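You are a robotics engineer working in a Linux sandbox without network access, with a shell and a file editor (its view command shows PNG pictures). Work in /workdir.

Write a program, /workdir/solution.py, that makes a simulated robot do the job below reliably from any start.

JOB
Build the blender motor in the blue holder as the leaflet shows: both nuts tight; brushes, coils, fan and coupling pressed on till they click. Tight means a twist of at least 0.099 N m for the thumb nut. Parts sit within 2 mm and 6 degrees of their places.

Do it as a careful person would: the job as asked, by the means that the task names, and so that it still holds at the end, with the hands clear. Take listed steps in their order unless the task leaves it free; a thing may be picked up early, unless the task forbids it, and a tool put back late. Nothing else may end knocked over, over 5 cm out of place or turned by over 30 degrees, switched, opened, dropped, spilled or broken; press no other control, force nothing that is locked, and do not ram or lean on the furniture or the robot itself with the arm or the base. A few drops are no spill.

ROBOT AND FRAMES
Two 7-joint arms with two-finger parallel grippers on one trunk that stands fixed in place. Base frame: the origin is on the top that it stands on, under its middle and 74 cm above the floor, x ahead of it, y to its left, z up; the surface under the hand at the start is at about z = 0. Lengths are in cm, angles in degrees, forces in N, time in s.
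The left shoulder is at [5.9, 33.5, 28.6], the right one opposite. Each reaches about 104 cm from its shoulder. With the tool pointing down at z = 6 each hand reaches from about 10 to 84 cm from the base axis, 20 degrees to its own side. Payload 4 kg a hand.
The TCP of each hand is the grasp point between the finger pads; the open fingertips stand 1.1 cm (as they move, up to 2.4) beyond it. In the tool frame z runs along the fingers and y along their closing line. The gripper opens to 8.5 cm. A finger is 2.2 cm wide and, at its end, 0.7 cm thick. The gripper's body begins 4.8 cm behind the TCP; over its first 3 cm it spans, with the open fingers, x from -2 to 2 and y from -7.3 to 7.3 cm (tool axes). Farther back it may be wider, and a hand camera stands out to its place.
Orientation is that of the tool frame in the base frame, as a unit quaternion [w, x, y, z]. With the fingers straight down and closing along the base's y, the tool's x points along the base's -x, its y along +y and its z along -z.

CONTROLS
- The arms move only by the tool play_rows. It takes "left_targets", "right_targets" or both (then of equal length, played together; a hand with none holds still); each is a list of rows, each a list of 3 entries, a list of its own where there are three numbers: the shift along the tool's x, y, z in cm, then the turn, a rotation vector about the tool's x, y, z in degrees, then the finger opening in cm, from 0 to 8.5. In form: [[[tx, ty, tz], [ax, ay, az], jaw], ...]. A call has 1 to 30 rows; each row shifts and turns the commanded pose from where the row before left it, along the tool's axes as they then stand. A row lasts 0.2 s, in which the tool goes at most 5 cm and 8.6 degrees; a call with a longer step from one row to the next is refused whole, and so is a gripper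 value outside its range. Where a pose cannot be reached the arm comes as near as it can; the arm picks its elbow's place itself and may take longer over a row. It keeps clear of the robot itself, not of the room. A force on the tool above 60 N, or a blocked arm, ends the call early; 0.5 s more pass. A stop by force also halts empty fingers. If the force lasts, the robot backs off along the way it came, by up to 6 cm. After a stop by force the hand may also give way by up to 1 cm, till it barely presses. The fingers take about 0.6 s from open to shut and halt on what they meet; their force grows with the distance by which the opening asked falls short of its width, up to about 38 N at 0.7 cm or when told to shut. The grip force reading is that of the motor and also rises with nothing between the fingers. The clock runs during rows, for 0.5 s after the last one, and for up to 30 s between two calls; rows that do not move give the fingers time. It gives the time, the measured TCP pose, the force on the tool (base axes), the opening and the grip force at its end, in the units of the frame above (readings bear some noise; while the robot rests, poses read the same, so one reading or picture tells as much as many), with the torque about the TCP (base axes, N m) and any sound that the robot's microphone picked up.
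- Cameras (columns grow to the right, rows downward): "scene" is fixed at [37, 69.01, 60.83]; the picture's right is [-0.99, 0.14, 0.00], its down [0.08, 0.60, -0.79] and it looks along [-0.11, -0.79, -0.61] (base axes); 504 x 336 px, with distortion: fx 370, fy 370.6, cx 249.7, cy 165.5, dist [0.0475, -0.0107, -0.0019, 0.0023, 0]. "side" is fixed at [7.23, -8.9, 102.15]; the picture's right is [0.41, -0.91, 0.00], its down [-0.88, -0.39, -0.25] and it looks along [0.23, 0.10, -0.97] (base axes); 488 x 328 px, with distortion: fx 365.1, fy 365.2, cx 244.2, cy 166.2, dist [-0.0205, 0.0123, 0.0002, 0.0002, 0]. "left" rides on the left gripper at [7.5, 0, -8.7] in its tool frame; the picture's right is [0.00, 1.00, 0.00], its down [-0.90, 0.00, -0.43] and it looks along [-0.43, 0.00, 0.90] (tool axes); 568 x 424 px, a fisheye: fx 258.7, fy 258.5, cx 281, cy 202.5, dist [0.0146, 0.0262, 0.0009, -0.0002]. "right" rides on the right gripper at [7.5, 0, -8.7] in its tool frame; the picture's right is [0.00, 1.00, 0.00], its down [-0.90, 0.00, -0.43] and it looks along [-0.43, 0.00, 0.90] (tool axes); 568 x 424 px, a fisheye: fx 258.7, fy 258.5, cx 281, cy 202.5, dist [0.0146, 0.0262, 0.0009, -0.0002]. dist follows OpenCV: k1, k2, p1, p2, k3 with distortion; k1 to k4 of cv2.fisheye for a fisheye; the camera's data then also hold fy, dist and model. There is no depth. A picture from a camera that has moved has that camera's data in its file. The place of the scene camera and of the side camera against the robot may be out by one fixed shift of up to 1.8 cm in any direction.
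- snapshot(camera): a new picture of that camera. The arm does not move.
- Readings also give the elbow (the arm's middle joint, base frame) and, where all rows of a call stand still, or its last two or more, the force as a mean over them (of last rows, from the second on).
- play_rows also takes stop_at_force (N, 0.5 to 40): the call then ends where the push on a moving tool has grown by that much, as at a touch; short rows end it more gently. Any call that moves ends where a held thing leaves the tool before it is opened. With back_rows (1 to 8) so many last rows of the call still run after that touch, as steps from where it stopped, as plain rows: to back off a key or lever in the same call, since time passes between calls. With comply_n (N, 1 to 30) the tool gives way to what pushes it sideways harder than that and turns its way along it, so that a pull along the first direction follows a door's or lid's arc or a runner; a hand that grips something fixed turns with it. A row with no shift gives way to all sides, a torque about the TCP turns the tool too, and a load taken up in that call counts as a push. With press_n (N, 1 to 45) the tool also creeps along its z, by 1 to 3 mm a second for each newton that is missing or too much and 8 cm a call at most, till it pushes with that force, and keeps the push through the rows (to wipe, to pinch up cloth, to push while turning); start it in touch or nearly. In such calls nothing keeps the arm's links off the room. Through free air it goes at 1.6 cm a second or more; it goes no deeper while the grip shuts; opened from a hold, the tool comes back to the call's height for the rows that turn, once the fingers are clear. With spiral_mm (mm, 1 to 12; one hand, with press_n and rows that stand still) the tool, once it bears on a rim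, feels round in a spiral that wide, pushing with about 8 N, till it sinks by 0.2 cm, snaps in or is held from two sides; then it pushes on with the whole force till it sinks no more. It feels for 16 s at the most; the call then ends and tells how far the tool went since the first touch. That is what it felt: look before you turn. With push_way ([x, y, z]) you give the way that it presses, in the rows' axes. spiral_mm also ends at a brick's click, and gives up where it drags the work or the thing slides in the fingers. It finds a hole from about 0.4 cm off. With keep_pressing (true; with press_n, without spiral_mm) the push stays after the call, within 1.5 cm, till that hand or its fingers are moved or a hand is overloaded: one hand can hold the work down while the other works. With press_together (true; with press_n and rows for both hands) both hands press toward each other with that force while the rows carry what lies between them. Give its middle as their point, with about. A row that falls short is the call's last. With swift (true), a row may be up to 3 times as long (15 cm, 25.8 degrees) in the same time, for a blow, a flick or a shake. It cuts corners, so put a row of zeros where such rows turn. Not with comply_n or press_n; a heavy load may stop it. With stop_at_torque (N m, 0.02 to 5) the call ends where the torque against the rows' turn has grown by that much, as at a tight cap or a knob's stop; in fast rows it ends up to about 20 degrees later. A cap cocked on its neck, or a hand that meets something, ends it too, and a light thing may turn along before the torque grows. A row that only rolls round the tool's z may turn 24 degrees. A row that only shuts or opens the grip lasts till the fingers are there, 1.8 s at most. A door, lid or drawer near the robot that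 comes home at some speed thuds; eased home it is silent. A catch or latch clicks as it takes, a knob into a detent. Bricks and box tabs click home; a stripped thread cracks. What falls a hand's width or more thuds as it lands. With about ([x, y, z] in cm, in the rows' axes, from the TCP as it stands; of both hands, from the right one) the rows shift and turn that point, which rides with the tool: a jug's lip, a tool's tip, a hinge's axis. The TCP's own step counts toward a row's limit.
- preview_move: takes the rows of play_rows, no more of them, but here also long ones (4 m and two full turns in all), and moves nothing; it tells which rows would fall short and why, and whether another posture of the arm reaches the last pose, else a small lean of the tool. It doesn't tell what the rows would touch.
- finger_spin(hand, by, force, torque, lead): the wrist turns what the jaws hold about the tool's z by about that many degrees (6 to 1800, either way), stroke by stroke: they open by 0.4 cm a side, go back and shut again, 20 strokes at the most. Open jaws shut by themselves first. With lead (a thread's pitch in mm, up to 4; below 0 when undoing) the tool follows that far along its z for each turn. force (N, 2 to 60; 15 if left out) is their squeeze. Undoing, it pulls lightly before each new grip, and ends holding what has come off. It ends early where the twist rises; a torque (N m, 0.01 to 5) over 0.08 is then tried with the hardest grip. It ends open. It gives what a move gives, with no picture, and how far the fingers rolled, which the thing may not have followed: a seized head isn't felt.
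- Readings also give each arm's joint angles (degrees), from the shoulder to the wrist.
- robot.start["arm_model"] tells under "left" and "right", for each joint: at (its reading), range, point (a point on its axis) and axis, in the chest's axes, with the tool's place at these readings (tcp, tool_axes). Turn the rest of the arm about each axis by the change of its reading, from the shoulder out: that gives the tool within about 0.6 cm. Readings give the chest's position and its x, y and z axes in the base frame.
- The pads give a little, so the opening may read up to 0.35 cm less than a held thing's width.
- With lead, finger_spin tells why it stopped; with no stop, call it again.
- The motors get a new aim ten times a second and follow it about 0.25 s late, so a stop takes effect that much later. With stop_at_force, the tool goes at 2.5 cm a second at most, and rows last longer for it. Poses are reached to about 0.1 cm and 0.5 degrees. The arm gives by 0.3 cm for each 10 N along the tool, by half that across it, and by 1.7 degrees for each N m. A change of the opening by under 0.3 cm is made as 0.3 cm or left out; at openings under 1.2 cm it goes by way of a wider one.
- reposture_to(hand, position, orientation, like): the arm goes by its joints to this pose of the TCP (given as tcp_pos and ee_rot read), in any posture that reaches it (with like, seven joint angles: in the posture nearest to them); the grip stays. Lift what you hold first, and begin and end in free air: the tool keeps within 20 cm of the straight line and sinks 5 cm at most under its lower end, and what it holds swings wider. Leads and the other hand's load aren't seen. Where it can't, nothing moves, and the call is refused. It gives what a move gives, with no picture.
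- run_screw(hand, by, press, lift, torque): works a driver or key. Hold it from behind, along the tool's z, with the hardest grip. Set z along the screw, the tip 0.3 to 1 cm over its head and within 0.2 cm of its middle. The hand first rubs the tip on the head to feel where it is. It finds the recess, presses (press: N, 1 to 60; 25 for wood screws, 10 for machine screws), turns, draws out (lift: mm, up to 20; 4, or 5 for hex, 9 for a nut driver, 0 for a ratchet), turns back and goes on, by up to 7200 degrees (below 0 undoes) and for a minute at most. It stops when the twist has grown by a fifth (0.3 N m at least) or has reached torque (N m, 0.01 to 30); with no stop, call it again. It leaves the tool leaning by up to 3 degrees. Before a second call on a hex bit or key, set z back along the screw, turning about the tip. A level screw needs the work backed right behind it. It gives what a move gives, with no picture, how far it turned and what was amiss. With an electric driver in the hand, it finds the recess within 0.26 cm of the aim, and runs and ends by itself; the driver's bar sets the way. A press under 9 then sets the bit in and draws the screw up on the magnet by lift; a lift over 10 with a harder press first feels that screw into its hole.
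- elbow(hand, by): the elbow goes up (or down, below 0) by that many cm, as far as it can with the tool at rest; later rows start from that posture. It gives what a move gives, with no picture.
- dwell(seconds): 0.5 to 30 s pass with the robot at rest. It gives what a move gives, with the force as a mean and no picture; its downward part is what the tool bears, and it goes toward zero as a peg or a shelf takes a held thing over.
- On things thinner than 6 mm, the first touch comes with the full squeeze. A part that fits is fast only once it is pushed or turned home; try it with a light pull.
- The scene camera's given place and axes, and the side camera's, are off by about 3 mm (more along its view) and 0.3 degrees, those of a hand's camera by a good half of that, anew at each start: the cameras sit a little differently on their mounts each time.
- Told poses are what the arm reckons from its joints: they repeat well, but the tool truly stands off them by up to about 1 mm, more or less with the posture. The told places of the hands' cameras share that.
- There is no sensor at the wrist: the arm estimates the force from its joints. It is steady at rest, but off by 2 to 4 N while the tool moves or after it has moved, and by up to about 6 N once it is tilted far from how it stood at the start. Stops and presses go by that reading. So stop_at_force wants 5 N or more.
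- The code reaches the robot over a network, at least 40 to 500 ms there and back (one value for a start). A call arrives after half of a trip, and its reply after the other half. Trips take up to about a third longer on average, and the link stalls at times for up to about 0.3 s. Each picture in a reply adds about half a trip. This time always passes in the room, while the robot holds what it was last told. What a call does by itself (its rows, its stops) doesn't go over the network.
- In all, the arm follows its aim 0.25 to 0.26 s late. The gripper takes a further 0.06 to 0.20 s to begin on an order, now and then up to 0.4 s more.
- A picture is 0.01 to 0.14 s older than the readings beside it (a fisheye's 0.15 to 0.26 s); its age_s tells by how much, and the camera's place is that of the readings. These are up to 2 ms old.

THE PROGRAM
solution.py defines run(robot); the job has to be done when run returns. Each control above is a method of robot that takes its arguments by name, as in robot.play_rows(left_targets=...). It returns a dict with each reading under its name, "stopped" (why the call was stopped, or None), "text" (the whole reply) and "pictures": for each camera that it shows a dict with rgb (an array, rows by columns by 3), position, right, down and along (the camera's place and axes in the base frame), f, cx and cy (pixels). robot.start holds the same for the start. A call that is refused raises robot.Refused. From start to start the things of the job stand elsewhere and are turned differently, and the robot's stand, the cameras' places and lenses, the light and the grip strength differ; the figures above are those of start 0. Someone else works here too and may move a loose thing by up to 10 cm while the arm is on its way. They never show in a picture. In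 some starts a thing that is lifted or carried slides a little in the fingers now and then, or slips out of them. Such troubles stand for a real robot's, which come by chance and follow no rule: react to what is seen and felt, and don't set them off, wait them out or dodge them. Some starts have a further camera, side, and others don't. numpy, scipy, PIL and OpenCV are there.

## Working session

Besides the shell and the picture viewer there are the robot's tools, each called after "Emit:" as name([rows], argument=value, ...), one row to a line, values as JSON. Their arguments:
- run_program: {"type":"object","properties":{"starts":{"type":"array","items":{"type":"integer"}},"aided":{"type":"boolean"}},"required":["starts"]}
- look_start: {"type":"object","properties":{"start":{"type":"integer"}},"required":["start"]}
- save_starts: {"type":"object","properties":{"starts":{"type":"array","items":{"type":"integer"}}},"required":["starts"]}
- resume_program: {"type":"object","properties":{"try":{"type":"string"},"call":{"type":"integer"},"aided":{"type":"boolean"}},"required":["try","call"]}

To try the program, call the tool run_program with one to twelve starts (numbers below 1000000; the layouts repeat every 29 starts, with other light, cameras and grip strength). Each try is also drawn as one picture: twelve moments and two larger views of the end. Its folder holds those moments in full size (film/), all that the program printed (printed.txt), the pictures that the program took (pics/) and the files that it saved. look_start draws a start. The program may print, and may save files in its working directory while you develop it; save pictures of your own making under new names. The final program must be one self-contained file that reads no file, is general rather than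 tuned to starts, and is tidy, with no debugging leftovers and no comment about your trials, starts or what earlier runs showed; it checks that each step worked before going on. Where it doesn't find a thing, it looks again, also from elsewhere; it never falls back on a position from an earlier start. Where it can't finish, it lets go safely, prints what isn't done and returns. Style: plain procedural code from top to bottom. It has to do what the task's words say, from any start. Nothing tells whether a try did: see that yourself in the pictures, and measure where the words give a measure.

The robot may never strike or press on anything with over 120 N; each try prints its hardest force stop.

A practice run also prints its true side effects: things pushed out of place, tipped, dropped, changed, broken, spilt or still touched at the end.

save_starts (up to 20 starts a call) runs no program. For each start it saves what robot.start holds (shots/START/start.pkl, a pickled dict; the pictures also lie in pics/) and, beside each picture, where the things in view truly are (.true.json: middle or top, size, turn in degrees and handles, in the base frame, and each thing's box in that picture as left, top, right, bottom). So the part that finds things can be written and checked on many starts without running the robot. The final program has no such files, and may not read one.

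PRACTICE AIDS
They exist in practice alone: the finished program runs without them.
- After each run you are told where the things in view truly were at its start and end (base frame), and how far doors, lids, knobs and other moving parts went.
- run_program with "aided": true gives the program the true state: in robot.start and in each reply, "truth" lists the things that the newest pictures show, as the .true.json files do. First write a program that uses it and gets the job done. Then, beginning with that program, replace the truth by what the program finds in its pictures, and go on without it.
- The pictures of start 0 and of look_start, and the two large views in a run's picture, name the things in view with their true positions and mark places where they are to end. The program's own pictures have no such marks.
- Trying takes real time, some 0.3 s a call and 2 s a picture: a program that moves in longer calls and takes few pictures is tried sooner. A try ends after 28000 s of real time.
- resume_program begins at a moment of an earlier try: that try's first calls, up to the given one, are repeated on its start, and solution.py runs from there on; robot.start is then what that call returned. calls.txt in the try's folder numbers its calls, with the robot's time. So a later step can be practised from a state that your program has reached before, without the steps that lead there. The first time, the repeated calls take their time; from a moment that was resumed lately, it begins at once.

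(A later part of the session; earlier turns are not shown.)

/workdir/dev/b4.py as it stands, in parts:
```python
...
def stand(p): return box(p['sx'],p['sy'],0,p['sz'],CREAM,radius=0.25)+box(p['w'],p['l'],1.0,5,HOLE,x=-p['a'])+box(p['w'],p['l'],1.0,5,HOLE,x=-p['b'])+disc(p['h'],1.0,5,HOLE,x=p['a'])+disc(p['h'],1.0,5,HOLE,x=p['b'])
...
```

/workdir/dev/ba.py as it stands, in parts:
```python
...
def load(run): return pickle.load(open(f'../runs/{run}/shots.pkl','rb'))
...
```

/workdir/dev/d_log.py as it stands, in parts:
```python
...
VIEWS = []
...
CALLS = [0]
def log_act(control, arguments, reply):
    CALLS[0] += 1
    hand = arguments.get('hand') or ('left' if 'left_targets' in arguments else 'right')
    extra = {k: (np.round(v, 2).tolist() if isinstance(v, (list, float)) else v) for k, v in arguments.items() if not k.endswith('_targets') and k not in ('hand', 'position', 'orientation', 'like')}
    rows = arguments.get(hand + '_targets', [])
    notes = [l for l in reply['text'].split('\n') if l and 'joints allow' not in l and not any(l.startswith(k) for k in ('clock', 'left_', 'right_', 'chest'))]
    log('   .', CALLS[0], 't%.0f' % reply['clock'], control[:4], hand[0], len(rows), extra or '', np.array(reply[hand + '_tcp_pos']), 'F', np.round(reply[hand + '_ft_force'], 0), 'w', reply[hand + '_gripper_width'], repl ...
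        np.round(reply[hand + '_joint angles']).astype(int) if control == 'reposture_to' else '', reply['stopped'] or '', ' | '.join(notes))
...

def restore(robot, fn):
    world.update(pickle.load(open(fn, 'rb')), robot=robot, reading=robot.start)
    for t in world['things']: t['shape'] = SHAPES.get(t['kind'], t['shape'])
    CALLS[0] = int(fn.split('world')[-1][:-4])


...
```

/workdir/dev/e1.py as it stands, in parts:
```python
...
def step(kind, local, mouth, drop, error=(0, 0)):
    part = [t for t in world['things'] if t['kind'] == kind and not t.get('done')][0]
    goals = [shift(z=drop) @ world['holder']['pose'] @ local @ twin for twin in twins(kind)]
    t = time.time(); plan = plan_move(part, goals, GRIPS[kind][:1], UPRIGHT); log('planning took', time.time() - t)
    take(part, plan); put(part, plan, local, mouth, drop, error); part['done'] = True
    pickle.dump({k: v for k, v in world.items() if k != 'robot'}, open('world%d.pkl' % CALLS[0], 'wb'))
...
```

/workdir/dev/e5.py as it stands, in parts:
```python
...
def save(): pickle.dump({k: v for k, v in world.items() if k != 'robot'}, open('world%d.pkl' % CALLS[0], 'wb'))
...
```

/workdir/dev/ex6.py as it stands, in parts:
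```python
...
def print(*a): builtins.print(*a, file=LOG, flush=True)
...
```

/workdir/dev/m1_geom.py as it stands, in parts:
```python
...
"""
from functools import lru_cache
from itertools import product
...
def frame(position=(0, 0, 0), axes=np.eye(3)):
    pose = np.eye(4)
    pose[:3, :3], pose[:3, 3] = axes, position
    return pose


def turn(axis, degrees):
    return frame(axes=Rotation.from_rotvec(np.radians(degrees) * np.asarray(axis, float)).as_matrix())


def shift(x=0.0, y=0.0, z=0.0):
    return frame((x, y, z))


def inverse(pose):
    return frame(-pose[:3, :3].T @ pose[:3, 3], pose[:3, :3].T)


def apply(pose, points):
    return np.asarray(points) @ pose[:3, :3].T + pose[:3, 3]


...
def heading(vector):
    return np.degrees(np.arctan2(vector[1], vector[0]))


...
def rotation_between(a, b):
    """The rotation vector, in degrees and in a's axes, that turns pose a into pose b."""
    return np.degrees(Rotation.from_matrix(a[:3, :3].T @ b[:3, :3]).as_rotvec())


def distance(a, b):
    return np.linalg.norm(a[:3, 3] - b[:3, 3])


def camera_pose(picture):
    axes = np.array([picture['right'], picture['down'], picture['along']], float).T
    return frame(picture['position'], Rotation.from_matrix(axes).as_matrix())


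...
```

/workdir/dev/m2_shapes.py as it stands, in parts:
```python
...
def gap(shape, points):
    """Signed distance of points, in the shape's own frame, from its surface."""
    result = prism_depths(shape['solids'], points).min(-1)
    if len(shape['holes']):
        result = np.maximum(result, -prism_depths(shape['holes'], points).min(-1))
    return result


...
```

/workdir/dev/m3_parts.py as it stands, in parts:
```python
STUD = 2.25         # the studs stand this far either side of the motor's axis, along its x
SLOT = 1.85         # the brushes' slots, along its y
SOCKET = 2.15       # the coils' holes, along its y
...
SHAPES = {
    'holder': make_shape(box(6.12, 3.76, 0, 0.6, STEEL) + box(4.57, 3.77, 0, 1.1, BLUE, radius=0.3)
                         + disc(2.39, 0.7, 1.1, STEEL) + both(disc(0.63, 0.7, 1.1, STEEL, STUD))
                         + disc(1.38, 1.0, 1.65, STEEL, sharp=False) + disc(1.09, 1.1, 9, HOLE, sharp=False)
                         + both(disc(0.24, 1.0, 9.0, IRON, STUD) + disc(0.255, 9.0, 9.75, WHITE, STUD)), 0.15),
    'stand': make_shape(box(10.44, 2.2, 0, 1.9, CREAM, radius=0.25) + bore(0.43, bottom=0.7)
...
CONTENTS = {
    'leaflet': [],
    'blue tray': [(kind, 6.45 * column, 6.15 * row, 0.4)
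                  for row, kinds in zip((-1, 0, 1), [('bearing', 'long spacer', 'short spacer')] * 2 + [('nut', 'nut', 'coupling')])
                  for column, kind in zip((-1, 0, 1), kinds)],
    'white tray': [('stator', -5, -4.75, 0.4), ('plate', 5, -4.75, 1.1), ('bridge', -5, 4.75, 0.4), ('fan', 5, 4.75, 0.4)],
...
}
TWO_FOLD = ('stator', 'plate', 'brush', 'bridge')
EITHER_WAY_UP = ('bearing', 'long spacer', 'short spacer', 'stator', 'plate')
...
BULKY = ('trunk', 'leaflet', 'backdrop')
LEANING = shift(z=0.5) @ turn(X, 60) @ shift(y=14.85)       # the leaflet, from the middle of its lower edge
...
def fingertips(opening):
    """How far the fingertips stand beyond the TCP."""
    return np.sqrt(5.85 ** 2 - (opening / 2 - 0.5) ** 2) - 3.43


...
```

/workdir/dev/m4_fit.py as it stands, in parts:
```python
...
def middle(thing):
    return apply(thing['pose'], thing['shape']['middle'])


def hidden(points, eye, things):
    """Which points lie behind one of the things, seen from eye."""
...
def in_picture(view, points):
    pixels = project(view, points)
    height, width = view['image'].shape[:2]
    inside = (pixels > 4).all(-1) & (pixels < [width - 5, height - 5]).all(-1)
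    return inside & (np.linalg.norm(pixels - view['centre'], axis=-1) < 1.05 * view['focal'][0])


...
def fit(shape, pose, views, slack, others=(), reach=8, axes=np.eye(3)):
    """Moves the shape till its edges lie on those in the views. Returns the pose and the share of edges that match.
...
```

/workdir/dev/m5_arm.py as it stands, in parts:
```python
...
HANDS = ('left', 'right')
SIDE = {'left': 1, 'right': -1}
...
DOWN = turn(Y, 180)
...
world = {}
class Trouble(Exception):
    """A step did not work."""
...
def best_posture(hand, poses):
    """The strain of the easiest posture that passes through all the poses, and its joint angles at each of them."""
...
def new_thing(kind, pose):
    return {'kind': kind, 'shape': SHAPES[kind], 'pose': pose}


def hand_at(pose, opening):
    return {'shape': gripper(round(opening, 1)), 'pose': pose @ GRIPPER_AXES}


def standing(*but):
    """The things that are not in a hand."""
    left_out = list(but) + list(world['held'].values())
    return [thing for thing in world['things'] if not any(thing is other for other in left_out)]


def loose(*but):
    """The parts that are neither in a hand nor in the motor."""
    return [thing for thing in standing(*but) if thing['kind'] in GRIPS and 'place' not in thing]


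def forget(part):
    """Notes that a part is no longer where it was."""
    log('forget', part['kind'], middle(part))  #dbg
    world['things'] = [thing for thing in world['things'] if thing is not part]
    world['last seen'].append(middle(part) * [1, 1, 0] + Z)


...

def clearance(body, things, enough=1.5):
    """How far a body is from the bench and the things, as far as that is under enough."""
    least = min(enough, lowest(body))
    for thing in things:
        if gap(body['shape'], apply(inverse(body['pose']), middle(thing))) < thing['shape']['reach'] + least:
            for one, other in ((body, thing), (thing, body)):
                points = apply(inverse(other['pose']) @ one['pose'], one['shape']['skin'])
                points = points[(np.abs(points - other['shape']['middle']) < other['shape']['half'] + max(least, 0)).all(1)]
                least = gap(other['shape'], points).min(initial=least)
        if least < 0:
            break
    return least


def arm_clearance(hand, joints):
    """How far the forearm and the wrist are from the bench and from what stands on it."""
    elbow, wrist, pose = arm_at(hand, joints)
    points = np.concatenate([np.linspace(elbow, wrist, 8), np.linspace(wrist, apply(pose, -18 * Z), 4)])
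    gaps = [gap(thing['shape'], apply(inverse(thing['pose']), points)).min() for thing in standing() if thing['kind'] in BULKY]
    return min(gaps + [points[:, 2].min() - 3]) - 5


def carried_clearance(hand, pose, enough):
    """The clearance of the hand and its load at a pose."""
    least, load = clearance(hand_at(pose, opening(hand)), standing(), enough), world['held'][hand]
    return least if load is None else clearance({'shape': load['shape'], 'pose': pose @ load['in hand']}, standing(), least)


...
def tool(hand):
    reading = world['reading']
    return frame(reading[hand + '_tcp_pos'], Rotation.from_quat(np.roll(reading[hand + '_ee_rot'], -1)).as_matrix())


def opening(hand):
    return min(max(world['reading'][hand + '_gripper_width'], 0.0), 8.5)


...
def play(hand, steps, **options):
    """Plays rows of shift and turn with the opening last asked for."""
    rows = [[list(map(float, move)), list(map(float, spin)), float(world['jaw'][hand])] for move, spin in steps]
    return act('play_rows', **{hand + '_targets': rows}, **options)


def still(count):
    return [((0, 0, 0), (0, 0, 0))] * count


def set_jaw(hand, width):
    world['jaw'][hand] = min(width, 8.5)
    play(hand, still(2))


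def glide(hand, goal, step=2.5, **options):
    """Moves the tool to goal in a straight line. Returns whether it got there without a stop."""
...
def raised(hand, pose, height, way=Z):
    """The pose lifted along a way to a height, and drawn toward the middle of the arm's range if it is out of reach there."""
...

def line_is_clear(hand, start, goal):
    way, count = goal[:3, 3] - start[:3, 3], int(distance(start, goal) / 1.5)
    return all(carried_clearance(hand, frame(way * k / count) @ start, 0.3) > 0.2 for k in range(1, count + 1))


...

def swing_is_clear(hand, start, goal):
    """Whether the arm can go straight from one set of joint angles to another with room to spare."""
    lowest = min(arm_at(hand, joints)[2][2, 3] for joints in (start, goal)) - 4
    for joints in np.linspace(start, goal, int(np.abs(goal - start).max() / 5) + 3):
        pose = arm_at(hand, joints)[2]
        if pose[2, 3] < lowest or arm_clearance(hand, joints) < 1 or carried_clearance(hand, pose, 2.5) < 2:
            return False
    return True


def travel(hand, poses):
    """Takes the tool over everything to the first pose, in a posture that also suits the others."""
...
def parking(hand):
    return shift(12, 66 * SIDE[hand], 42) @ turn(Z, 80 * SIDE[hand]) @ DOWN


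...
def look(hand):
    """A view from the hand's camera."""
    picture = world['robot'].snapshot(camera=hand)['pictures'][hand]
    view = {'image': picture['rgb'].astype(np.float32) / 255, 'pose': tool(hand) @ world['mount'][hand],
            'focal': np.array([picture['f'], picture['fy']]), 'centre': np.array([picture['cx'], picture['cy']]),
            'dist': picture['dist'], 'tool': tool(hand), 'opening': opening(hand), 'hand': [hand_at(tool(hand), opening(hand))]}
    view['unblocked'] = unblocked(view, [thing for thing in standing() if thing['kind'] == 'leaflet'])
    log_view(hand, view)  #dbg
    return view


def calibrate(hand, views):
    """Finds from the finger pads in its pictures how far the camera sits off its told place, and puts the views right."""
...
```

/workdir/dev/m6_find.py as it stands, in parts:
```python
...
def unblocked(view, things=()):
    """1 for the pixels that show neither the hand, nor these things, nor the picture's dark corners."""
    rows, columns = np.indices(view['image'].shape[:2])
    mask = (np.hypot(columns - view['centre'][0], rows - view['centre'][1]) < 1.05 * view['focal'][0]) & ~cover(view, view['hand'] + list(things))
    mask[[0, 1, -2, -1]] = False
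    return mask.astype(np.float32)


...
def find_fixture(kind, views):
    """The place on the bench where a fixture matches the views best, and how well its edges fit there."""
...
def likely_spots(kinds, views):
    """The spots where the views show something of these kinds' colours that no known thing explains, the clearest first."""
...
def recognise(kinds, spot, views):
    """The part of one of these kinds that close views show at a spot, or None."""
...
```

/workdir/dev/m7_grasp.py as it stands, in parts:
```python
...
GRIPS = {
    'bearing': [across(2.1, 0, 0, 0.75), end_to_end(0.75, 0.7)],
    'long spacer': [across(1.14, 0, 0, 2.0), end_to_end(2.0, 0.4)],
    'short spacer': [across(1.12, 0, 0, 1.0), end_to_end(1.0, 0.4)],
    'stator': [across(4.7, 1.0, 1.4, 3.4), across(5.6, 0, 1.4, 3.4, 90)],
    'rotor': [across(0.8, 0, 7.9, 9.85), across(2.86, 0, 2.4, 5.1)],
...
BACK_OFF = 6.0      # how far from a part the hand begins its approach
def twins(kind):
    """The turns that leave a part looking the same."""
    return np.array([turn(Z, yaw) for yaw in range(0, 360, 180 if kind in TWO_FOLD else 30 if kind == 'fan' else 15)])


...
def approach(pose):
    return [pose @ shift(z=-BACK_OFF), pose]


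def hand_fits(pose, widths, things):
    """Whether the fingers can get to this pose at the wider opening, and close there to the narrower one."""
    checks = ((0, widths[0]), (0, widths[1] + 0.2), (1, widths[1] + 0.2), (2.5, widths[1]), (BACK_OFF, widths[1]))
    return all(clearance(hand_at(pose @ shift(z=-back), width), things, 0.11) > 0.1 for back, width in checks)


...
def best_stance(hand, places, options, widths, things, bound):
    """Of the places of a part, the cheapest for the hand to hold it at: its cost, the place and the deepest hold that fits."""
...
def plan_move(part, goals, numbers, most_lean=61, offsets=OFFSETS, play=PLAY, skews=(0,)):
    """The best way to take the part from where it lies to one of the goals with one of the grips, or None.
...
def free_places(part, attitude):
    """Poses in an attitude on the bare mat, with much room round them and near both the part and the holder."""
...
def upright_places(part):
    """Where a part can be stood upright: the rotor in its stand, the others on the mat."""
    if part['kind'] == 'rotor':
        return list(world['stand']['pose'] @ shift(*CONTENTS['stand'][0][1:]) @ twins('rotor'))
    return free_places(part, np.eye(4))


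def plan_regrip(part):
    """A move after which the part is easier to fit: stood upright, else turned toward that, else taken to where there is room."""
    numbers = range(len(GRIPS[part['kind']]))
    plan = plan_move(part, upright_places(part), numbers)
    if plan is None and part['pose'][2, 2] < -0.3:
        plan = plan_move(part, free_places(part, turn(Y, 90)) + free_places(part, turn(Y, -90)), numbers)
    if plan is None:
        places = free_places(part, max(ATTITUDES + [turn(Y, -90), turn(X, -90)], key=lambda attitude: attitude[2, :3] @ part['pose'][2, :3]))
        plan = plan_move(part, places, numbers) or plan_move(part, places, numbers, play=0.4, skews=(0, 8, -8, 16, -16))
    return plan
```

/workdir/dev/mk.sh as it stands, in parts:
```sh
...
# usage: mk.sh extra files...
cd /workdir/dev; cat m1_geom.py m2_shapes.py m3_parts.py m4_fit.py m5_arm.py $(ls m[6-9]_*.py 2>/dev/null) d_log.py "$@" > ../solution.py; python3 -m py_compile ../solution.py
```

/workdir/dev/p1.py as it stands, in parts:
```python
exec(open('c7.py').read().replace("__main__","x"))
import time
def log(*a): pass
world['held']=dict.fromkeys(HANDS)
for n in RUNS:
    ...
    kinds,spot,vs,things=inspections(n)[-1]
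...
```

```bash
cd /workdir/dev; python3 - <<'EOF'
import re
def sub(fn, a, b):
    s=open(fn).read(); assert a in s, (fn, a); open(fn,'w').write(s.replace(a,b,1))
sub('m1_geom.py','from functools','from collections import Counter\nfrom functools')
sub('m5_arm.py',"    world['last seen'].append(middle(part) * [1, 1, 0] + Z)\n","    world['lost'].append(part)\n")
sub('m5_arm.py',"def clearance(body, things, enough=1.5):", '''def separation(one, other):
    return gap(other['shape'], apply(inverse(other['pose']) @ one['pose'], one['shape']['skin'])).min()


def clearance(body, things, enough=1.5):''')
sub('m5_arm.py',"int(distance(start, goal) / 1.5)","int(distance(start, goal) / 0.7)")
sub('m5_arm.py',"def swing_is_clear(", '''def draw_back(hand, way, least):
    """Moves the tool along a way, by least or more, till the hand and its load are well clear of everything."""
    poses = [frame(way * length) @ world['aim'][hand] for length in np.arange(least, 14)]
    goal = poses[0]
    for pose in poses:
        if clearance(hand_at(pose, opening(hand)), standing()) < -0.15:
            break
        if carried_clearance(hand, pose, 0.7) > 0.6:
            goal = pose
            break
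    glide(hand, goal, 1.5)


def swing_is_clear(''')
sub('m7_grasp.py',"free_places(part, turn(Y, 90)) + free_places(part, turn(Y, -90)), numbers)\n","free_places(part, turn(Y, 90)) + free_places(part, turn(Y, -90)), numbers)\n        plan = plan or plan_move(part, free_places(part, turn(Y, 115)) + free_places(part, turn(Y, -115)), numbers)\n")
sub('m3_parts.py',"TWO_FOLD = (", '''# The leaflet's steps: each part, and its place in the holder's frame.
STEPS = [('bearing', 0, 0, 1.1), ('long spacer', STUD, 0, 1.1), ('long spacer', -STUD, 0, 1.1), ('stator', 0, 0, 2.3),
         ('short spacer', STUD, 0, 5.7), ('short spacer', -STUD, 0, 5.7), ('rotor', 0, 0, 0.8), ('plate', 0, 0, 6.7),
         ('brush', 0, SLOT, 6.6), ('brush', 0, -SLOT, 6.6), ('bridge', 0, 0, 7.1), ('bearing', 0, 0, 9.0),
         ('nut', STUD, 0, 9.0), ('nut', -STUD, 0, 9.0), ('coil', 0, SOCKET, 8.5), ('coil', 0, -SOCKET, 8.5),
         ('fan', 0, 0, 10.88), ('coupling', 0, 0, 11.9)]
LET_GO_AT = {'bearing': 0.45, 'long spacer': 0.6, 'nut': 0.5}                # how far above their places the fingers leave these parts
PRESSED_FROM = {'brush': 0.25, 'coil': 0.25, 'fan': 0.2, 'coupling': 0.8}    # how far above their places these begin to bind

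TWO_FOLD = (''')
EOF
cat > m8_look.py <<'EOF'
# ---------------------------------------------------------------- looking for things

# Two sets of stations from which to survey the bench: ahead, aside, height, and the tool's tilt and turn.
STATIONS = [[(20, 22, 36, 0, 0), (36, 14, 36, 0, 0), (54, 22, 36, 0, 0), (70, 14, 36, 25, 0)],
            [(20, 38, 34, 0, 90), (24, 12, 30, 0, 180), (44, 34, 32, 0, 90), (44, 4, 30, 0, 180), (64, 30, 32, 15, 90), (72, 6, 30, 30, 0)]]
SEEN = 0.38         # the share of a thing's edges that must match for it to count as seen


def survey(stations):
    """Views of the whole bench, first the left hand's and then the right hand's."""
    views = []
    for hand in HANDS:
        set_jaw(hand, 8.5)
        for ahead, aside, height, tilt, yaw in stations:
            with suppress(Trouble):
                travel(hand, [shift(ahead, aside * SIDE[hand], height) @ turn(Y, -tilt) @ turn(Z, 180 - yaw * SIDE[hand]) @ DOWN])
            views.append(look(hand))
    return views


def refit(thing, views, slack, reach=8):
    """Corrects a thing's pose if its edges show in the views. Returns whether they do."""
    pose, quality = fit(thing['shape'], thing['pose'], views, slack, standing(thing), reach)
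    log('fit', thing['kind'], [v['id'] for v in views], pose[:3, 3], 'moved', (pose - thing['pose'])[:3, 3], rotation_between(thing['pose'], pose), 'q', quality)  #dbg
    if quality > SEEN:
        for part in world['things'] if thing['kind'] == 'holder' else ():
            if 'place' in part:
                part['pose'] = pose @ part['place']
        thing['pose'] = pose
    return quality > SEEN


def usual_slack(part):
    return [0.15, 0.15, 0.08, 0, 0, 4] if np.abs(part['pose'][2, :3]).max() > 0.999 else [0.15] * 3 + [3] * 3


def find_fixtures(views):
    """Finds the leaflet, the trays, the stand and the holder, and the parts that stand in them."""
    for kind in CONTENTS:
        pose, quality = find_fixture(kind, views)
        world[kind] = new_thing(kind, pose)
        world['things'].append(world[kind])
        if kind == 'leaflet':
            foot = pose @ inverse(LEANING)
            for view in views:
                view['unblocked'] = unblocked(view, [world[kind]])
            world['things'].append(new_thing('backdrop', frame(foot[:3, 3]) @ turn(Z, 90 * round(heading(foot[:3, 0]) / 90))))
        for name, *place in CONTENTS[kind]:
            part = new_thing(name, pose @ shift(*place))
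            world['things' if refit(part, views, [0.2, 0.2, 0.03, 0, 0, 3 * (name in TWO_FOLD)], 4) else 'lost'].append(part)


def vantage(spot, depths):
    """A hand, and three poses of it from which its camera sees a spot closely and from different sides."""
    options, things = [], standing()
    for hand, depth, yaw, tilt in product(HANDS, depths, range(0, 360, 30), (0, 20, -20, 35)):
        poses = [frame(spot) @ turn(Z, yaw) @ turn(Y, tilt) @ DOWN @ frame(-world['mount'][hand][:3, 3] - depth * np.array(way))
                 for way in ((-0.4, 0.5, 1), (0.15, 0, 1.1), (-0.4, -0.5, 1))]
        strain, joints = best_posture(hand, poses)
        options.append((strain + 0.4 * depth + 0.05 * abs(tilt), hand, poses, joints))
    best = 99, None, []
    for cost, hand, poses, joints in sorted(options, key=lambda option: option[0]):
        if cost >= best[0]:
            break
        cost += 4 * sum(hidden(spot[None] + 0.5 * Z, (pose @ world['mount'][hand])[:3, 3], things)[0] for pose in poses)
        if cost < best[0] and all(clearance(hand_at(pose, 8.5), things) > 1.2 and arm_clearance(hand, angles) > 1 for pose, angles in zip(poses, joints)):
            best = cost, hand, poses
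    log('vantage', spot, best[:2])  #dbg
    return best[1:]


def views_of(spot, depths=(15, 20, 26, 33)):
    """Views of a spot from different sides, as far as a hand gets there."""
    (hand, poses), views = vantage(spot, depths), []
    for index in range(len(poses)):
        with suppress(Trouble):
            set_jaw(hand, 8.5)
            travel(hand, poses[index:])
            views.append(look(hand))
    for thing in standing():
        if thing['kind'] not in BULKY and 'place' not in thing and gap(thing['shape'], apply(inverse(thing['pose']), spot)) < 3:
            refit(thing, views, [0.15, 0.15, 0.05, 0, 0, 0.5], 6)
    return views


def two_views(hand):
    """Views from a little to the side, if there is room, and from where the tool stands."""
    here, views = world['aim'][hand], []
    for back, side in product((0, 3, 6, 10), (4, -4)):
        aside = here @ shift(0, side, -back)
        if best_posture(hand, [here, aside])[0] < np.inf and line_is_clear(hand, here, aside, 0.5):
            glide(hand, aside)
            views.append(look(hand))
            glide(hand, here)
            break
    return views + [look(hand)]


def all_in_place(views, *but):
    """Whether the loose parts that should show well in the views do. Those that don't are forgotten."""
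    gone = []
    for part in loose(*but):
        shape, pose, others = part['shape'], part['pose'], standing(part)
        near = [view for view in views if distance(view['pose'], pose) < 30
                and not hidden(shape['skin'][::9] @ pose[:3, :3].T + pose[:3, 3], view['pose'][:3, 3], others + view['hand']).mean() > 0.4
                and in_picture(view, middle(part))]
        if near:
            quality = fit(shape, pose, near, usual_slack(part), others, 5)[1]
            log('   present?', part['kind'], middle(part), len(near), quality)  #dbg
            if quality < SEEN:
                gone.append(part)
    for part in gone:
        forget(part)
    return not gone


def missing():
    """The kinds of which a part is not accounted for."""
    return list(Counter(step[0] for step in STEPS) - Counter(thing['kind'] for thing in world['things']))


def inspect(spot, views):
    """Notes the missing part that close views show at a spot, if they show one."""
    log_inspect(missing(), spot, views)  #dbg
    part = recognise(missing(), spot, views) if views else None
    log('inspect', spot, part and (part['kind'], middle(part), part['pose'][2, :3], np.array(part['dbg'])))  #dbg
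    if part is not None:
        world['things'].append(part)


def follow_up(views, centre=0 * Z, radius=np.inf):
    """Inspects the spots round a centre where the views show something like a missing part."""
    visited = []
    for kind in missing() if views else ():
        for spot in [spot for spot in likely_spots([kind], views) if np.linalg.norm(spot - centre) < radius][:6]:
            if kind in missing() and all(np.linalg.norm(spot - other) > 1.2 for other in visited):
                visited.append(spot)
                inspect(spot, views_of(spot))


def search_near():
    """Looks for each lost part where it was last seen, and round there."""
    while world['lost']:
        part = world['lost'].pop()
        spot = middle(part) if clearance(part, standing()) < 0.5 else middle(part) * [1, 1, 0] + Z
        if part['kind'] in missing():
            views = views_of(spot)
            if refit(part, views, usual_slack(part)):
                world['things'].append(part)
            else:
                inspect(spot, views)
        if part['kind'] in missing():
            follow_up(views_of(spot, (28, 33)), spot, 16)


def search_bench():
    for stations in STATIONS:
        if missing():
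            follow_up(survey(stations))


EOF
cat > m9_job.py <<'EOF'
# ---------------------------------------------------------------- handling parts

def check_grip(hand, view):
    """Measures how the part sits in the fingers."""
    part, axes = world['held'][hand], view['tool'][:3, :3]
    pose, quality = fit(part['shape'], view['tool'] @ part['in hand'], [view], [0.06, 0.06, 0.02, 0.3, 0.5, 0.5], standing(), 5, axes)
    log_grip(hand, view, pose, quality)  #dbg
    if quality > SEEN:
        part['in hand'], part['pose'] = inverse(view['tool']) @ pose, pose


def take(part, plan):
    """Picks a part up."""
    hand, (width, wide), hold = plan['hand'], plan['widths'], plan['twin'] @ plan['hold']
    set_jaw(hand, wide)
    travel(hand, approach(part['pose'] @ hold))
    glide(hand, part['pose'] @ hold @ shift(z=1.5 - BACK_OFF))
    views = two_views(hand)
    if not refit(part, views, usual_slack(part)):
        forget(part)
        raise Trouble('the %s is not where it was' % part['kind'])
    if not all_in_place(views, part):
        raise Trouble('something near the %s has moved' % part['kind'])
    glide(hand, part['pose'] @ hold @ shift(z=-3))
    reached = glide(hand, part['pose'] @ hold, stop_at_force=8)
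    if reached:
        refit(part, views + [look(hand)], np.array(usual_slack(part)) / 2, 4)
        set_jaw(hand, 0)
    if not (reached and width - 0.5 < opening(hand) < width + 0.2):
        set_jaw(hand, wide)
        draw_back(hand, -tool(hand)[:3, 2], BACK_OFF)
        forget(part)
        raise Trouble('the fingers did not get hold of the %s' % part['kind'])
    part['pose'] = part['pose'] @ plan['twin']
    part['in hand'], part['width'], part['wide'], world['held'][hand] = inverse(tool(hand)) @ part['pose'], width, wide, part
    draw_back(hand, Z, 1.5)
    check_grip(hand, look(hand))


def bring(hand, goal, host=None, short=0.0):
    """Lowers the held part to a goal, or to so much short of it. If the goal lies in a host, it follows where that is seen."""
    part, origin = world['held'][hand], host or {'pose': frame()}
    place = inverse(origin['pose']) @ goal

    def tool_at(height):
        return shift(z=height) @ origin['pose'] @ place @ inverse(part['in hand'])

    def height_left():
        return (part['pose'] - origin['pose'] @ place)[2, 3] - short

    mouth = next((height for height in np.arange(12, 0, -0.2) if clearance({**part, 'pose': shift(z=height) @ goal}, standing(), 0.2) < 0.15), 0) + 0.4
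    travel(hand, [tool_at(max(mouth + 2, 14 - goal[2, 3]) if host else 4), tool_at(0)])
    for attempt in range(3):
        glide(hand, tool_at(mouth + 0.8))
        views = two_views(hand)
        check_grip(hand, views[-1])
        if host and not refit(host, views, [0.15, 0.15, 0.1, 0.1, 0.1, 0.5]):
            raise Trouble('the %s is not where it was' % host['kind'])
        glide(hand, tool_at(mouth + 0.2))
        for feel in range(attempt * 2 + 1):
            if feel:
                push(hand, 8, spiral_mm=3)
                place = frame(np.append((inverse(origin['pose']) @ part['pose'] - place)[:2, 3], 0)) @ place
            glide(hand, tool_at(short), 0.5, stop_at_force=5)
            log('left', (part['pose'] - origin['pose'] @ place)[:3, 3] - short * Z, 'mouth', mouth)  #dbg
            if height_left() < 0.15:
                return
        glide(hand, shift(z=mouth + 0.8 - short - height_left()) @ world['aim'][hand], 1.0)
    raise Trouble('the %s did not go in' % part['kind'])


def push(hand, force, **options):
    """Presses straight down with a force."""
    play(hand, still(6), press_n=force, push_way=(-tool(hand)[2, :3]).tolist(), **options)
    world['aim'][hand] = frame(tool(hand)[:3, 3], world['aim'][hand][:3, :3])


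def press_home(hand, part):
    """Presses harder and harder till the part clicks."""
    for force in (10, 15, 20, 25, 30):
        if not world['clicked']:
            push(hand, force)
    part['fast'] = world['clicked']


def let_go(hand, expected):
    """Opens the fingers, draws back and sees where the part has come to rest."""
    part, world['held'][hand] = world['held'][hand], None
    log_truth(part)  #dbg
    set_jaw(hand, part['wide'] - 0.1)
    part['pose'] = expected
    draw_back(hand, -tool(hand)[:3, 2], 4)
    see_again(hand, part)


def see_again(hand, part):
    views = two_views(hand)
    if not refit(part, views, [0.1, 0.1, 0.2, 0, 0, 3]):
        forget(part)
    log_truth(part)  #dbg
    all_in_place(views, part)


def set_down(hand, goal):
    """Leaves the held part on the mat, or the rotor in its stand."""
    in_stand = world['held'][hand]['kind'] == 'rotor' and goal[2, 2] > 0.9
    bring(hand, goal, world['stand'] if in_stand else None, 0.04)
    let_go(hand, world['held'][hand]['pose'])


def put_aside(hand):
    """Sets down what a hand is left holding."""
    part = world['held'][hand]
    draw_back(hand, Z, 1.5)
    places = upright_places(part) if part['pose'][2, 2] > 0.9 else free_places(part, frame(axes=part['pose'][:3, :3]))
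    _, goal, _ = best_stance(hand, places, [(inverse(part['in hand']), 1)], (part['width'], part['wide']), standing(), np.inf)
    if goal is None:
        raise Trouble('there is no room for the %s' % part['kind'])
    set_down(hand, goal)


def reach_over(part, height, width, yaws, sweep=0):
    """Takes a hand over a part in the motor, its fingertips at a height over the part's foot, and returns the hand."""
    things, options = standing(part), []
    for hand, yaw in product(HANDS, yaws):
        local = turn(Z, yaw) @ shift(z=height + fingertips(width)) @ DOWN
        pose = frame(part['pose'][:3, 3], world['holder']['pose'][:3, :3]) @ local
        poses = approach(pose) + [pose @ turn(Z, sweep), pose, pose @ turn(Z, -sweep)]
        options.append((best_posture(hand, poses)[0] + 50 * (not hand_fits(pose, (width, width), things)), hand, local, poses))
    _, hand, local, poses = min(options, key=lambda option: option[0])
    set_jaw(hand, width)
    travel(hand, poses)
    glide(hand, poses[1] @ shift(z=-3.5))
    if not refit(part, two_views(hand), [0.15, 0.15, 0.15, 0, 0, 0]):
        forget(part)
        raise Trouble('the %s is not where it was' % part['kind'])
    if not glide(hand, frame(part['pose'][:3, 3], world['holder']['pose'][:3, :3]) @ local, stop_at_force=6):
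        draw_back(hand, Z, 4)
        raise Trouble('the fingers met something over the %s' % part['kind'])
    return hand


def push_home(part):
    """Presses a part home with the fingertips."""
    top = part['shape']['skin'][:, 2].max()
    hand = reach_over(part, top + 0.3, 1.3 if part['kind'] == 'fan' else 0, range(0, 360, 90))
    world['clicked'] = False
    press_home(hand, part)
    draw_back(hand, Z, 3)
    see_again(hand, part)


def tighten(nut):
    """Runs a nut down, in strokes that keep the fingers off the shaft, till the twist shows that they slide on it."""
    height = max((world['holder']['pose'] - nut['pose'])[2, 3] + 9.9, 0.4)
    hand, twists, width = reach_over(nut, height, 2.1, (0, 180), STROKE / 2), [], GRIPS['nut'][0][1]
    play(hand, [((0, 0, 0), (0, 0, STROKE / 4))] * 2)
    while len(twists) < 70 and not nut.get('fast'):
        play(hand, [((0, 0, 0), (0, 0, -STROKE / 4))] * 4 + still(1))
        set_jaw(hand, 0)
        gripped = abs(opening(hand) - width) < 0.5
        twists.append(play(hand, [((0, 0, 0), (0, 0, STROKE / 4))] * 4 + still(2))[hand + '_ft_torque'][2])
        set_jaw(hand, 1.9)
        if not gripped:
            break
        nut['fast'] = len(twists) > 30 and np.mean(twists[-8:]) > 0.13
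    log('twists', np.array(twists))  #dbg
    play(hand, [((0, 0, 0), (0, 0, -STROKE / 4))] * 2 + still(1))
    draw_back(hand, Z, 3)
    nut['pose'] = shift(z=(world['holder']['pose'] - nut['pose'])[2, 3] + 9.0) @ nut['pose']
    see_again(hand, nut)


STROKE = 80


# ---------------------------------------------------------------- the job

def shift_part(part):
    """Moves a part to where it is easier to take. Returns whether there is a way."""
    plan = plan_regrip(part)
    if plan:
        take(part, plan)
        set_down(plan['hand'], plan['goal'])
    return bool(plan)


def fit_part(part, place):
    """Takes an upright part to its place in the motor. Returns whether there is a way."""
    kind, holder = part['kind'], world['holder']
    plan = plan_move(part, shift(z=LET_GO_AT.get(kind, 0)) @ holder['pose'] @ place @ twins(kind), [0], 33)
    if plan:
        place = inverse(holder['pose']) @ shift(z=-LET_GO_AT.get(kind, 0)) @ plan['goal']
        take(part, plan)
        world['clicked'] = False
        bring(plan['hand'], shift(z=LET_GO_AT.get(kind, 0)) @ holder['pose'] @ place, holder, PRESSED_FROM.get(kind, 0))
        if kind in PRESSED_FROM:
            press_home(plan['hand'], part)
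            log('pressed', (part['pose'] - holder['pose'] @ place)[:3, 3], part['fast'])  #dbg
        let_go(plan['hand'], holder['pose'] @ place if kind != 'nut' and part.get('fast', True) else part['pose'])
    return bool(plan)


def in_the_way(part):
    """The loose parts that lie on this part, or in the holder."""
    return [other for other in loose(part) if np.linalg.norm((middle(other) - middle(world['holder']))[:2]) < 5
            or (separation(other, part) < 0.15 and middle(other)[2] > middle(part)[2])]


def advance(kind, place):
    """Does the next thing that brings a part of this kind nearer to its place. Returns whether it is there and fast."""
    for hand in HANDS:
        if world['held'][hand] is not None:
            put_aside(hand)
    search_near()
    if not any(part['kind'] == kind for part in loose()):
        search_bench()
    parts, goal = [part for part in loose() if part['kind'] == kind], world['holder']['pose'] @ place
    if not parts:
        raise Trouble('no %s was found' % kind)
    part = min(parts, key=lambda part: distance(part['pose'], goal) - 100 * part['pose'][2, 2])
    offset, upright = (part['pose'] - goal)[:3, 3], part['pose'][2, 2] > 0.94
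    if upright and np.linalg.norm(offset[:2]) < 0.35 and offset[2] < 1.1:
        if offset[2] < 0.15 and part.get('fast', kind != 'nut' and kind not in PRESSED_FROM):
            part['place'] = inverse(world['holder']['pose']) @ part['pose']
            return True
        if kind == 'nut' or kind in PRESSED_FROM:
            (tighten if kind == 'nut' else push_home)(part)
            return False
    neighbours = sorted(loose(part), key=lambda other: separation(other, part))[:3]
    if not (any(shift_part(other) for other in in_the_way(part)) or (upright and fit_part(part, place))
            or shift_part(part) or any(shift_part(other) for other in neighbours)):
        raise Trouble('there is no way to take the %s' % kind)
    return False


def build_step(kind, place):
    """Fits one part, and tries again if something goes wrong. Returns whether it worked."""
    for attempt in range(15):
        log('=== step', kind, attempt, 'call', CALLS[0]); save(kind, place)  #dbg
        try:
            if advance(kind, place):
                return True
        except Trouble as trouble:
            print('Trying again:', trouble)
            log('TROUBLE', trouble)  #dbg
    return False


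def begin(robot):
    """Raises the hands and finds the things on the bench."""
    world.update(robot=robot, reading=robot.start, things=[new_thing('trunk', frame())], lost=[], clicked=False,
                 held=dict.fromkeys(HANDS), jaw=dict.fromkeys(HANDS, 8.5))
    world['aim'] = {hand: tool(hand) for hand in HANDS}
    world['mount'] = {hand: inverse(tool(hand)) @ camera_pose(robot.start['pictures'][hand]) for hand in HANDS}
    for hand in HANDS:
        glide(hand, raised(hand, tool(hand), 42), 4.0)
    views = survey(STATIONS[0])
    calibrate('left', views[:len(STATIONS[0])])
    calibrate('right', views[len(STATIONS[0]):])
    find_fixtures(views)
    search_near()
    follow_up(views)
    search_bench()


def run(robot):
    begin(robot)
    steps = list(STEPS)
    while steps and build_step(steps[0][0], shift(*steps[0][1:])):
        steps.pop(0)
    for hand in HANDS:
        with suppress(Trouble):
            if world['held'][hand] is not None:
                put_aside(hand)
            travel(hand, [parking(hand)])
    print('Not fitted: ' + ', '.join(step[0] for step in steps) if steps else 'The motor is built.')
EOF
python3 - <<'EOF'
def sub(fn, a, b):
    s=open(fn).read(); assert a in s, (fn, a); open(fn,'w').write(s.replace(a,b,1))
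sub('m1_geom.py','from functools','from contextlib import suppress\nfrom functools')
sub('m5_arm.py',"def line_is_clear(hand, start, goal):","def line_is_clear(hand, start, goal, margin=0.2):")
sub('m5_arm.py',"@ start, 0.3) > 0.2 for k","@ start, margin + 0.1) > margin for k")
s=open('d_log.py').read()
s=s[:s.index('def restore')]+'''def save(kind, place):
    d = {k: v for k, v in world.items() if k not in ('robot', 'reading')}
    shapes = [(t, t.pop('shape')) for t in world['things'] + world['lost']]
    pickle.dump((d, kind, place, len(VIEWS)), open('world%d.pkl' % CALLS[0], 'wb'))
    for t, shape in shapes: t['shape'] = shape


def restore(robot, fn):
    d, kind, place, _ = pickle.load(open(fn, 'rb'))
    world.update(d, robot=robot, reading=robot.start)
    for t in world['things'] + world['lost']: t['shape'] = SHAPES[t['kind']]
    CALLS[0] = int(fn.split('world')[-1][:-4])
    return kind, place


def log_inspect(kinds, spot, views):
    with open('inspect.pkl', 'ab') as f: pickle.dump((kinds, spot, [v['id'] for v in views], [(t['kind'], t['pose']) for t in standing()]), f)


def true_of(part, T):
    T = [t for t in T if part['kind'].split()[-1] in t['name']]
    return min(T, key=lambda t: np.linalg.norm(t['centre'] - middle(part))) if T else None


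def log_truth(part):
    t = true_of(part, LAST_TRUTH[0])
    if t: log('truth', t['name'], 'off', t['centre'] - middle(part), 'tilt', t['tilt'], 'yaw', t['yaw'], 'z', t['foot_top_z'])


def log_grip(hand, view, pose, quality):
    part, axes = world['held'][hand], view['tool'][:3, :3]
    old = view['tool'] @ part['in hand']; m = part['shape']['middle']
    wide, q = fit(part['shape'], old, [view], [0.25, 0.03, 0.25, 0.3, 4, 0.3], standing(), 12, axes)
    t = true_of(part, LAST_TRUTH[0])
    log('grip', part['kind'], view['id'], 'moved', (apply(pose, m) - apply(old, m)) @ axes, 'q', quality, '| wide', (apply(wide, m) - apply(old, m)) @ axes, (old[:3, :3] @ rotation_between(old, wide)) @ axes, 'q', q,
        *(('| true', (t['centre'] - apply(old, m)) @ axes, t['tilt']) if t else ()))


LAST_TRUTH = [[]]
'''
s=s.replace("    CALLS[0] += 1\n    hand = arguments","    CALLS[0] += 1\n    LAST_TRUTH[0] = reply.get('truth', [])\n    hand = arguments")
open('d_log.py','w').write(s)
sub('m5_arm.py',"    picture = world['robot'].snapshot(camera=hand)['pictures'][hand]\n","    reply = world['robot'].snapshot(camera=hand)\n    LAST_TRUTH[0] = reply.get('truth', [])  #dbg\n    picture = reply['pictures'][hand]\n")
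EOF
./mk.sh; python3 p1.py 5,70
```

```text
5 brush [70.  1.]: l 4 g2 t-90 o-0.5 c0.89 p0.9 > l 13 g1 t-38 o0.5 c0.56 p0.9 >  1s
5 brush [67.  9.]: l 3 g0 t-180 o0.2 c0.61 p0.9 > l 11 g1 t-120 o0.8 c0.60 p0.9 > l 5 g1 t-90 o0.2 c0.76 p0.9 > l 13 g1 t-38 o0.5 c0.56 p0.9 >  3s
5 coil [ 22. -17.]: r 12 g0 t52 o-0.2 c0.50 p0.9 >  0s
5 coil [20. -1.]: l 2 g1 t90 o-0.2 c0.99 p0.9 > r 12 g0 t60 o-0.2 c0.53 p0.9 >  1s
70 brush [39. 24.]: r 12 g1 t52 o-0.2 c0.59 p0.9 >  0s
70 coil [ 31. -30.]: l 1 g0 t90 o0.0 c0.92 p0.9 > r 12 g0 t60 o-0.2 c0.53 p0.9 >  1s
70 brush [13. 26.]: r 8 g1 t168 o-0.8 c0.52 p0.4 > l 11 g1 t-120 o0.8 c0.60 p0.9 > l 5 g1 t-112 o-0.5 c0.77 p0.9 > r 13 g1 t-38 o0.5 c0.56 p0.9 >  4s
70 coil [ 22. -33.]: l 3 g1 t90 o0.5 c0.86 p0.9 > l 12 g0 t60 o-0.2 c0.53 p0.9 >  1s
```

Emit:
run_program(starts=[11,1], aided=true)

```text
start 11: the program ran to its end; ended at 2217 s after 1386 calls; force stops 0; side effects: none; picture: runs/025_start11/film.png
truly, at the start (base frame, cm): wound stator middle [19.0, -8.7, 2.5], turned -1.0 degrees; wound rotor middle [49.7, 7.9, 6.7], turned -2.0 degrees; brush plate middle [29.0, -8.8, 1.3], turned -1.0 degrees; bridge bracket middle [19.1, 0.8, 1.6], turned -1.0 degrees; shaft bearing middle [62.3, -13.7, 0.8], turned -16.0 degrees; long spacer middle [68.6, -15.5, 1.4], turned -16.0 degrees; short spacer middle [74.8, -17.3, 0.9], turned -16.0 degrees; shaft bearing middle [64.0, -7.7, 0.8], turned -16.0 degrees; long spacer middle [70.3, -9.5, 1.4], turned -16.0 degrees; short spacer middle [76.5, -11.3, 0.9], turned -16.0 degrees; thumb nut middle [65.8, -1.7, 1.1], turned -16.0 degrees; carbon brush middle [28.1, 25.1, 0.6], turned 63.0 degrees; choke coil middle [26.2, 5.2, 1.4], turned -105.0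 degrees; thumb nut middle [72.0, -3.5, 1.1], turned -16.0 degrees; carbon brush middle [69.8, 7.4, 0.6], turned -95.0 degrees; choke coil middle [52.3, 1.5, 0.6], turned -1.0 degrees
truly, at the end (base frame, cm): wound stator middle [50.1, -5.0, 4.4], turned 0.0 degrees; wound rotor middle [50.1, -5.0, 6.8], turned -12.0 degrees; brush plate middle [50.1, -5.0, 6.9], turned 0.0 degrees; bridge bracket middle [50.1, -5.0, 8.2], turned -1.0 degrees; shaft bearing middle [50.1, -5.0, 9.4], turned 5.0 degrees; long spacer middle [47.8, -5.0, 2.1], turned 8.0 degrees; short spacer middle [47.8, -5.0, 6.2], turned 58.0 degrees; shaft bearing middle [50.1, -5.0, 1.5], turned -31.0 degrees; long spacer middle [52.3, -5.0, 2.1], turned -16.0 degrees; short spacer middle [52.3, -5.0, 6.2], turned 44.0 degrees; thumb nut middle [52.3, -5.0, 9.7], turned -94.0 degrees; carbon brush middle [50.1, -6.8, 7.4], turned 0.0 degrees; choke coil middle [50.1, -7.1, 9.7], turned -89.0 degrees; thumb nut middle [47.8, -5.0, 9.7], turned -89.0 degrees; carbon brush middle [50.1, -3.1, 7.4], turned 0.0 degrees; choke coil middle [50.1, -2.9, 9.5], turned -12.0 degrees
Trying again: the left hand found no way
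Trying again: the coil is not where it was
Trying again: the fingers met something over the coil
Trying again: the fingers met something over the coil
Trying again: the fingers met something over the coil
Trying again: the fingers met something over the coil
Trying again: the fingers met something over the coil
Trying again: the fingers met something over the coil
Trying again: the fingers met something over the coil
Trying again: the fingers met something over the coil
Trying again: the fingers met something over the coil
Not fitted: coil, fan, coupling

start 1: the program ran to its end; ended at 2784 s after 1768 calls; force stops 0; side effects: mo choke0 is still touched; picture: runs/025_start1/film.png
truly, at the start (base frame, cm): wound stator middle [85.0, 11.4, 2.5], turned 162.0 degrees; wound rotor middle [51.2, -9.5, 6.7], turned 177.0 degrees; brush plate middle [75.5, 14.5, 1.3], turned 162.0 degrees; bridge bracket middle [82.1, 2.3, 1.6], turned 162.0 degrees; shaft bearing middle [25.6, 13.8, 0.8], turned -157.0 degrees; long spacer middle [19.7, 11.2, 1.4], turned -157.0 degrees; short spacer middle [13.7, 8.6, 0.9], turned -157.0 degrees; shaft bearing middle [28.1, 8.1, 0.8], turned -157.0 degrees; long spacer middle [22.2, 5.5, 1.4], turned -157.0 degrees; short spacer middle [16.2, 2.9, 0.9], turned -157.0 degrees; thumb nut middle [30.6, 2.4, 1.1], turned -157.0 degrees; carbon brush middle [46.2, -15.3, 0.6], turned -144.0 degrees; choke coil middle [74.8, -7.9, 0.6], turned 101.0 degrees; thumb nut middle [24.6, -0.2, 1.1], turned -157.0 degrees; carbon brush middle [40.3, -4.1, 0.6], turned -163.0 degrees; choke coil middle [60.7, 1.6, 0.6], turned -99.0 degrees
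truly, at the end (base frame, cm): wound stator middle [50.0, 5.0, 4.4], turned 178.0 degrees; wound rotor middle [50.0, 5.0, 6.8], turned -170.0 degrees; brush plate middle [50.0, 5.0, 6.9], turned 178.0 degrees; bridge bracket middle [50.0, 5.0, 8.2], turned 178.0 degrees; shaft bearing middle [50.0, 5.0, 9.4], turned -119.0 degrees; long spacer middle [47.7, 5.1, 2.1], turned 148.0 degrees; shaft bearing middle [50.0, 5.0, 1.5], turned 147.0 degrees; long spacer middle [52.2, 4.9, 2.1], turned 166.0 degrees; short spacer middle [52.2, 5.0, 6.2], turned -151.0 degrees; thumb nut middle [52.2, 4.9, 9.7], turned -179.0 degrees; carbon brush middle [50.0, 6.9, 7.5], turned 178.0 degrees; choke coil middle [32.8, -8.0, 42.3], turned 107.0 degrees; thumb nut middle [47.7, 5.1, 9.7], turned 163.0 degrees; carbon brush middle [50.0, 3.2, 7.4], turned 179.0 degrees; choke coil middle [50.1, 7.2, 9.5], turned 15.0 degrees; cooling fan middle [72.6, 5.4, 0.9], turned 162.0 degrees
Trying again: the right hand found no way
Trying again: the right hand found no way
Trying again: the right hand found no way
Trying again: the right hand found no way
Trying again: the left hand found no way
Trying again: the right hand found no way
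Trying again: the right hand found no way
Trying again: the right hand found no way
Trying again: the right hand found no way
Trying again: the right hand found no way
Trying again: the right hand found no way
Trying again: there is no room for the coil
Trying again: there is no room for the coil
Trying again: there is no room for the coil
Trying again: there is no room for the coil
Trying again: there is no room for the coil
Trying again: there is no room for the coil
Trying again: there is no room for the coil
Trying again: there is no room for the coil
Not fitted: coil, fan, coupling
```

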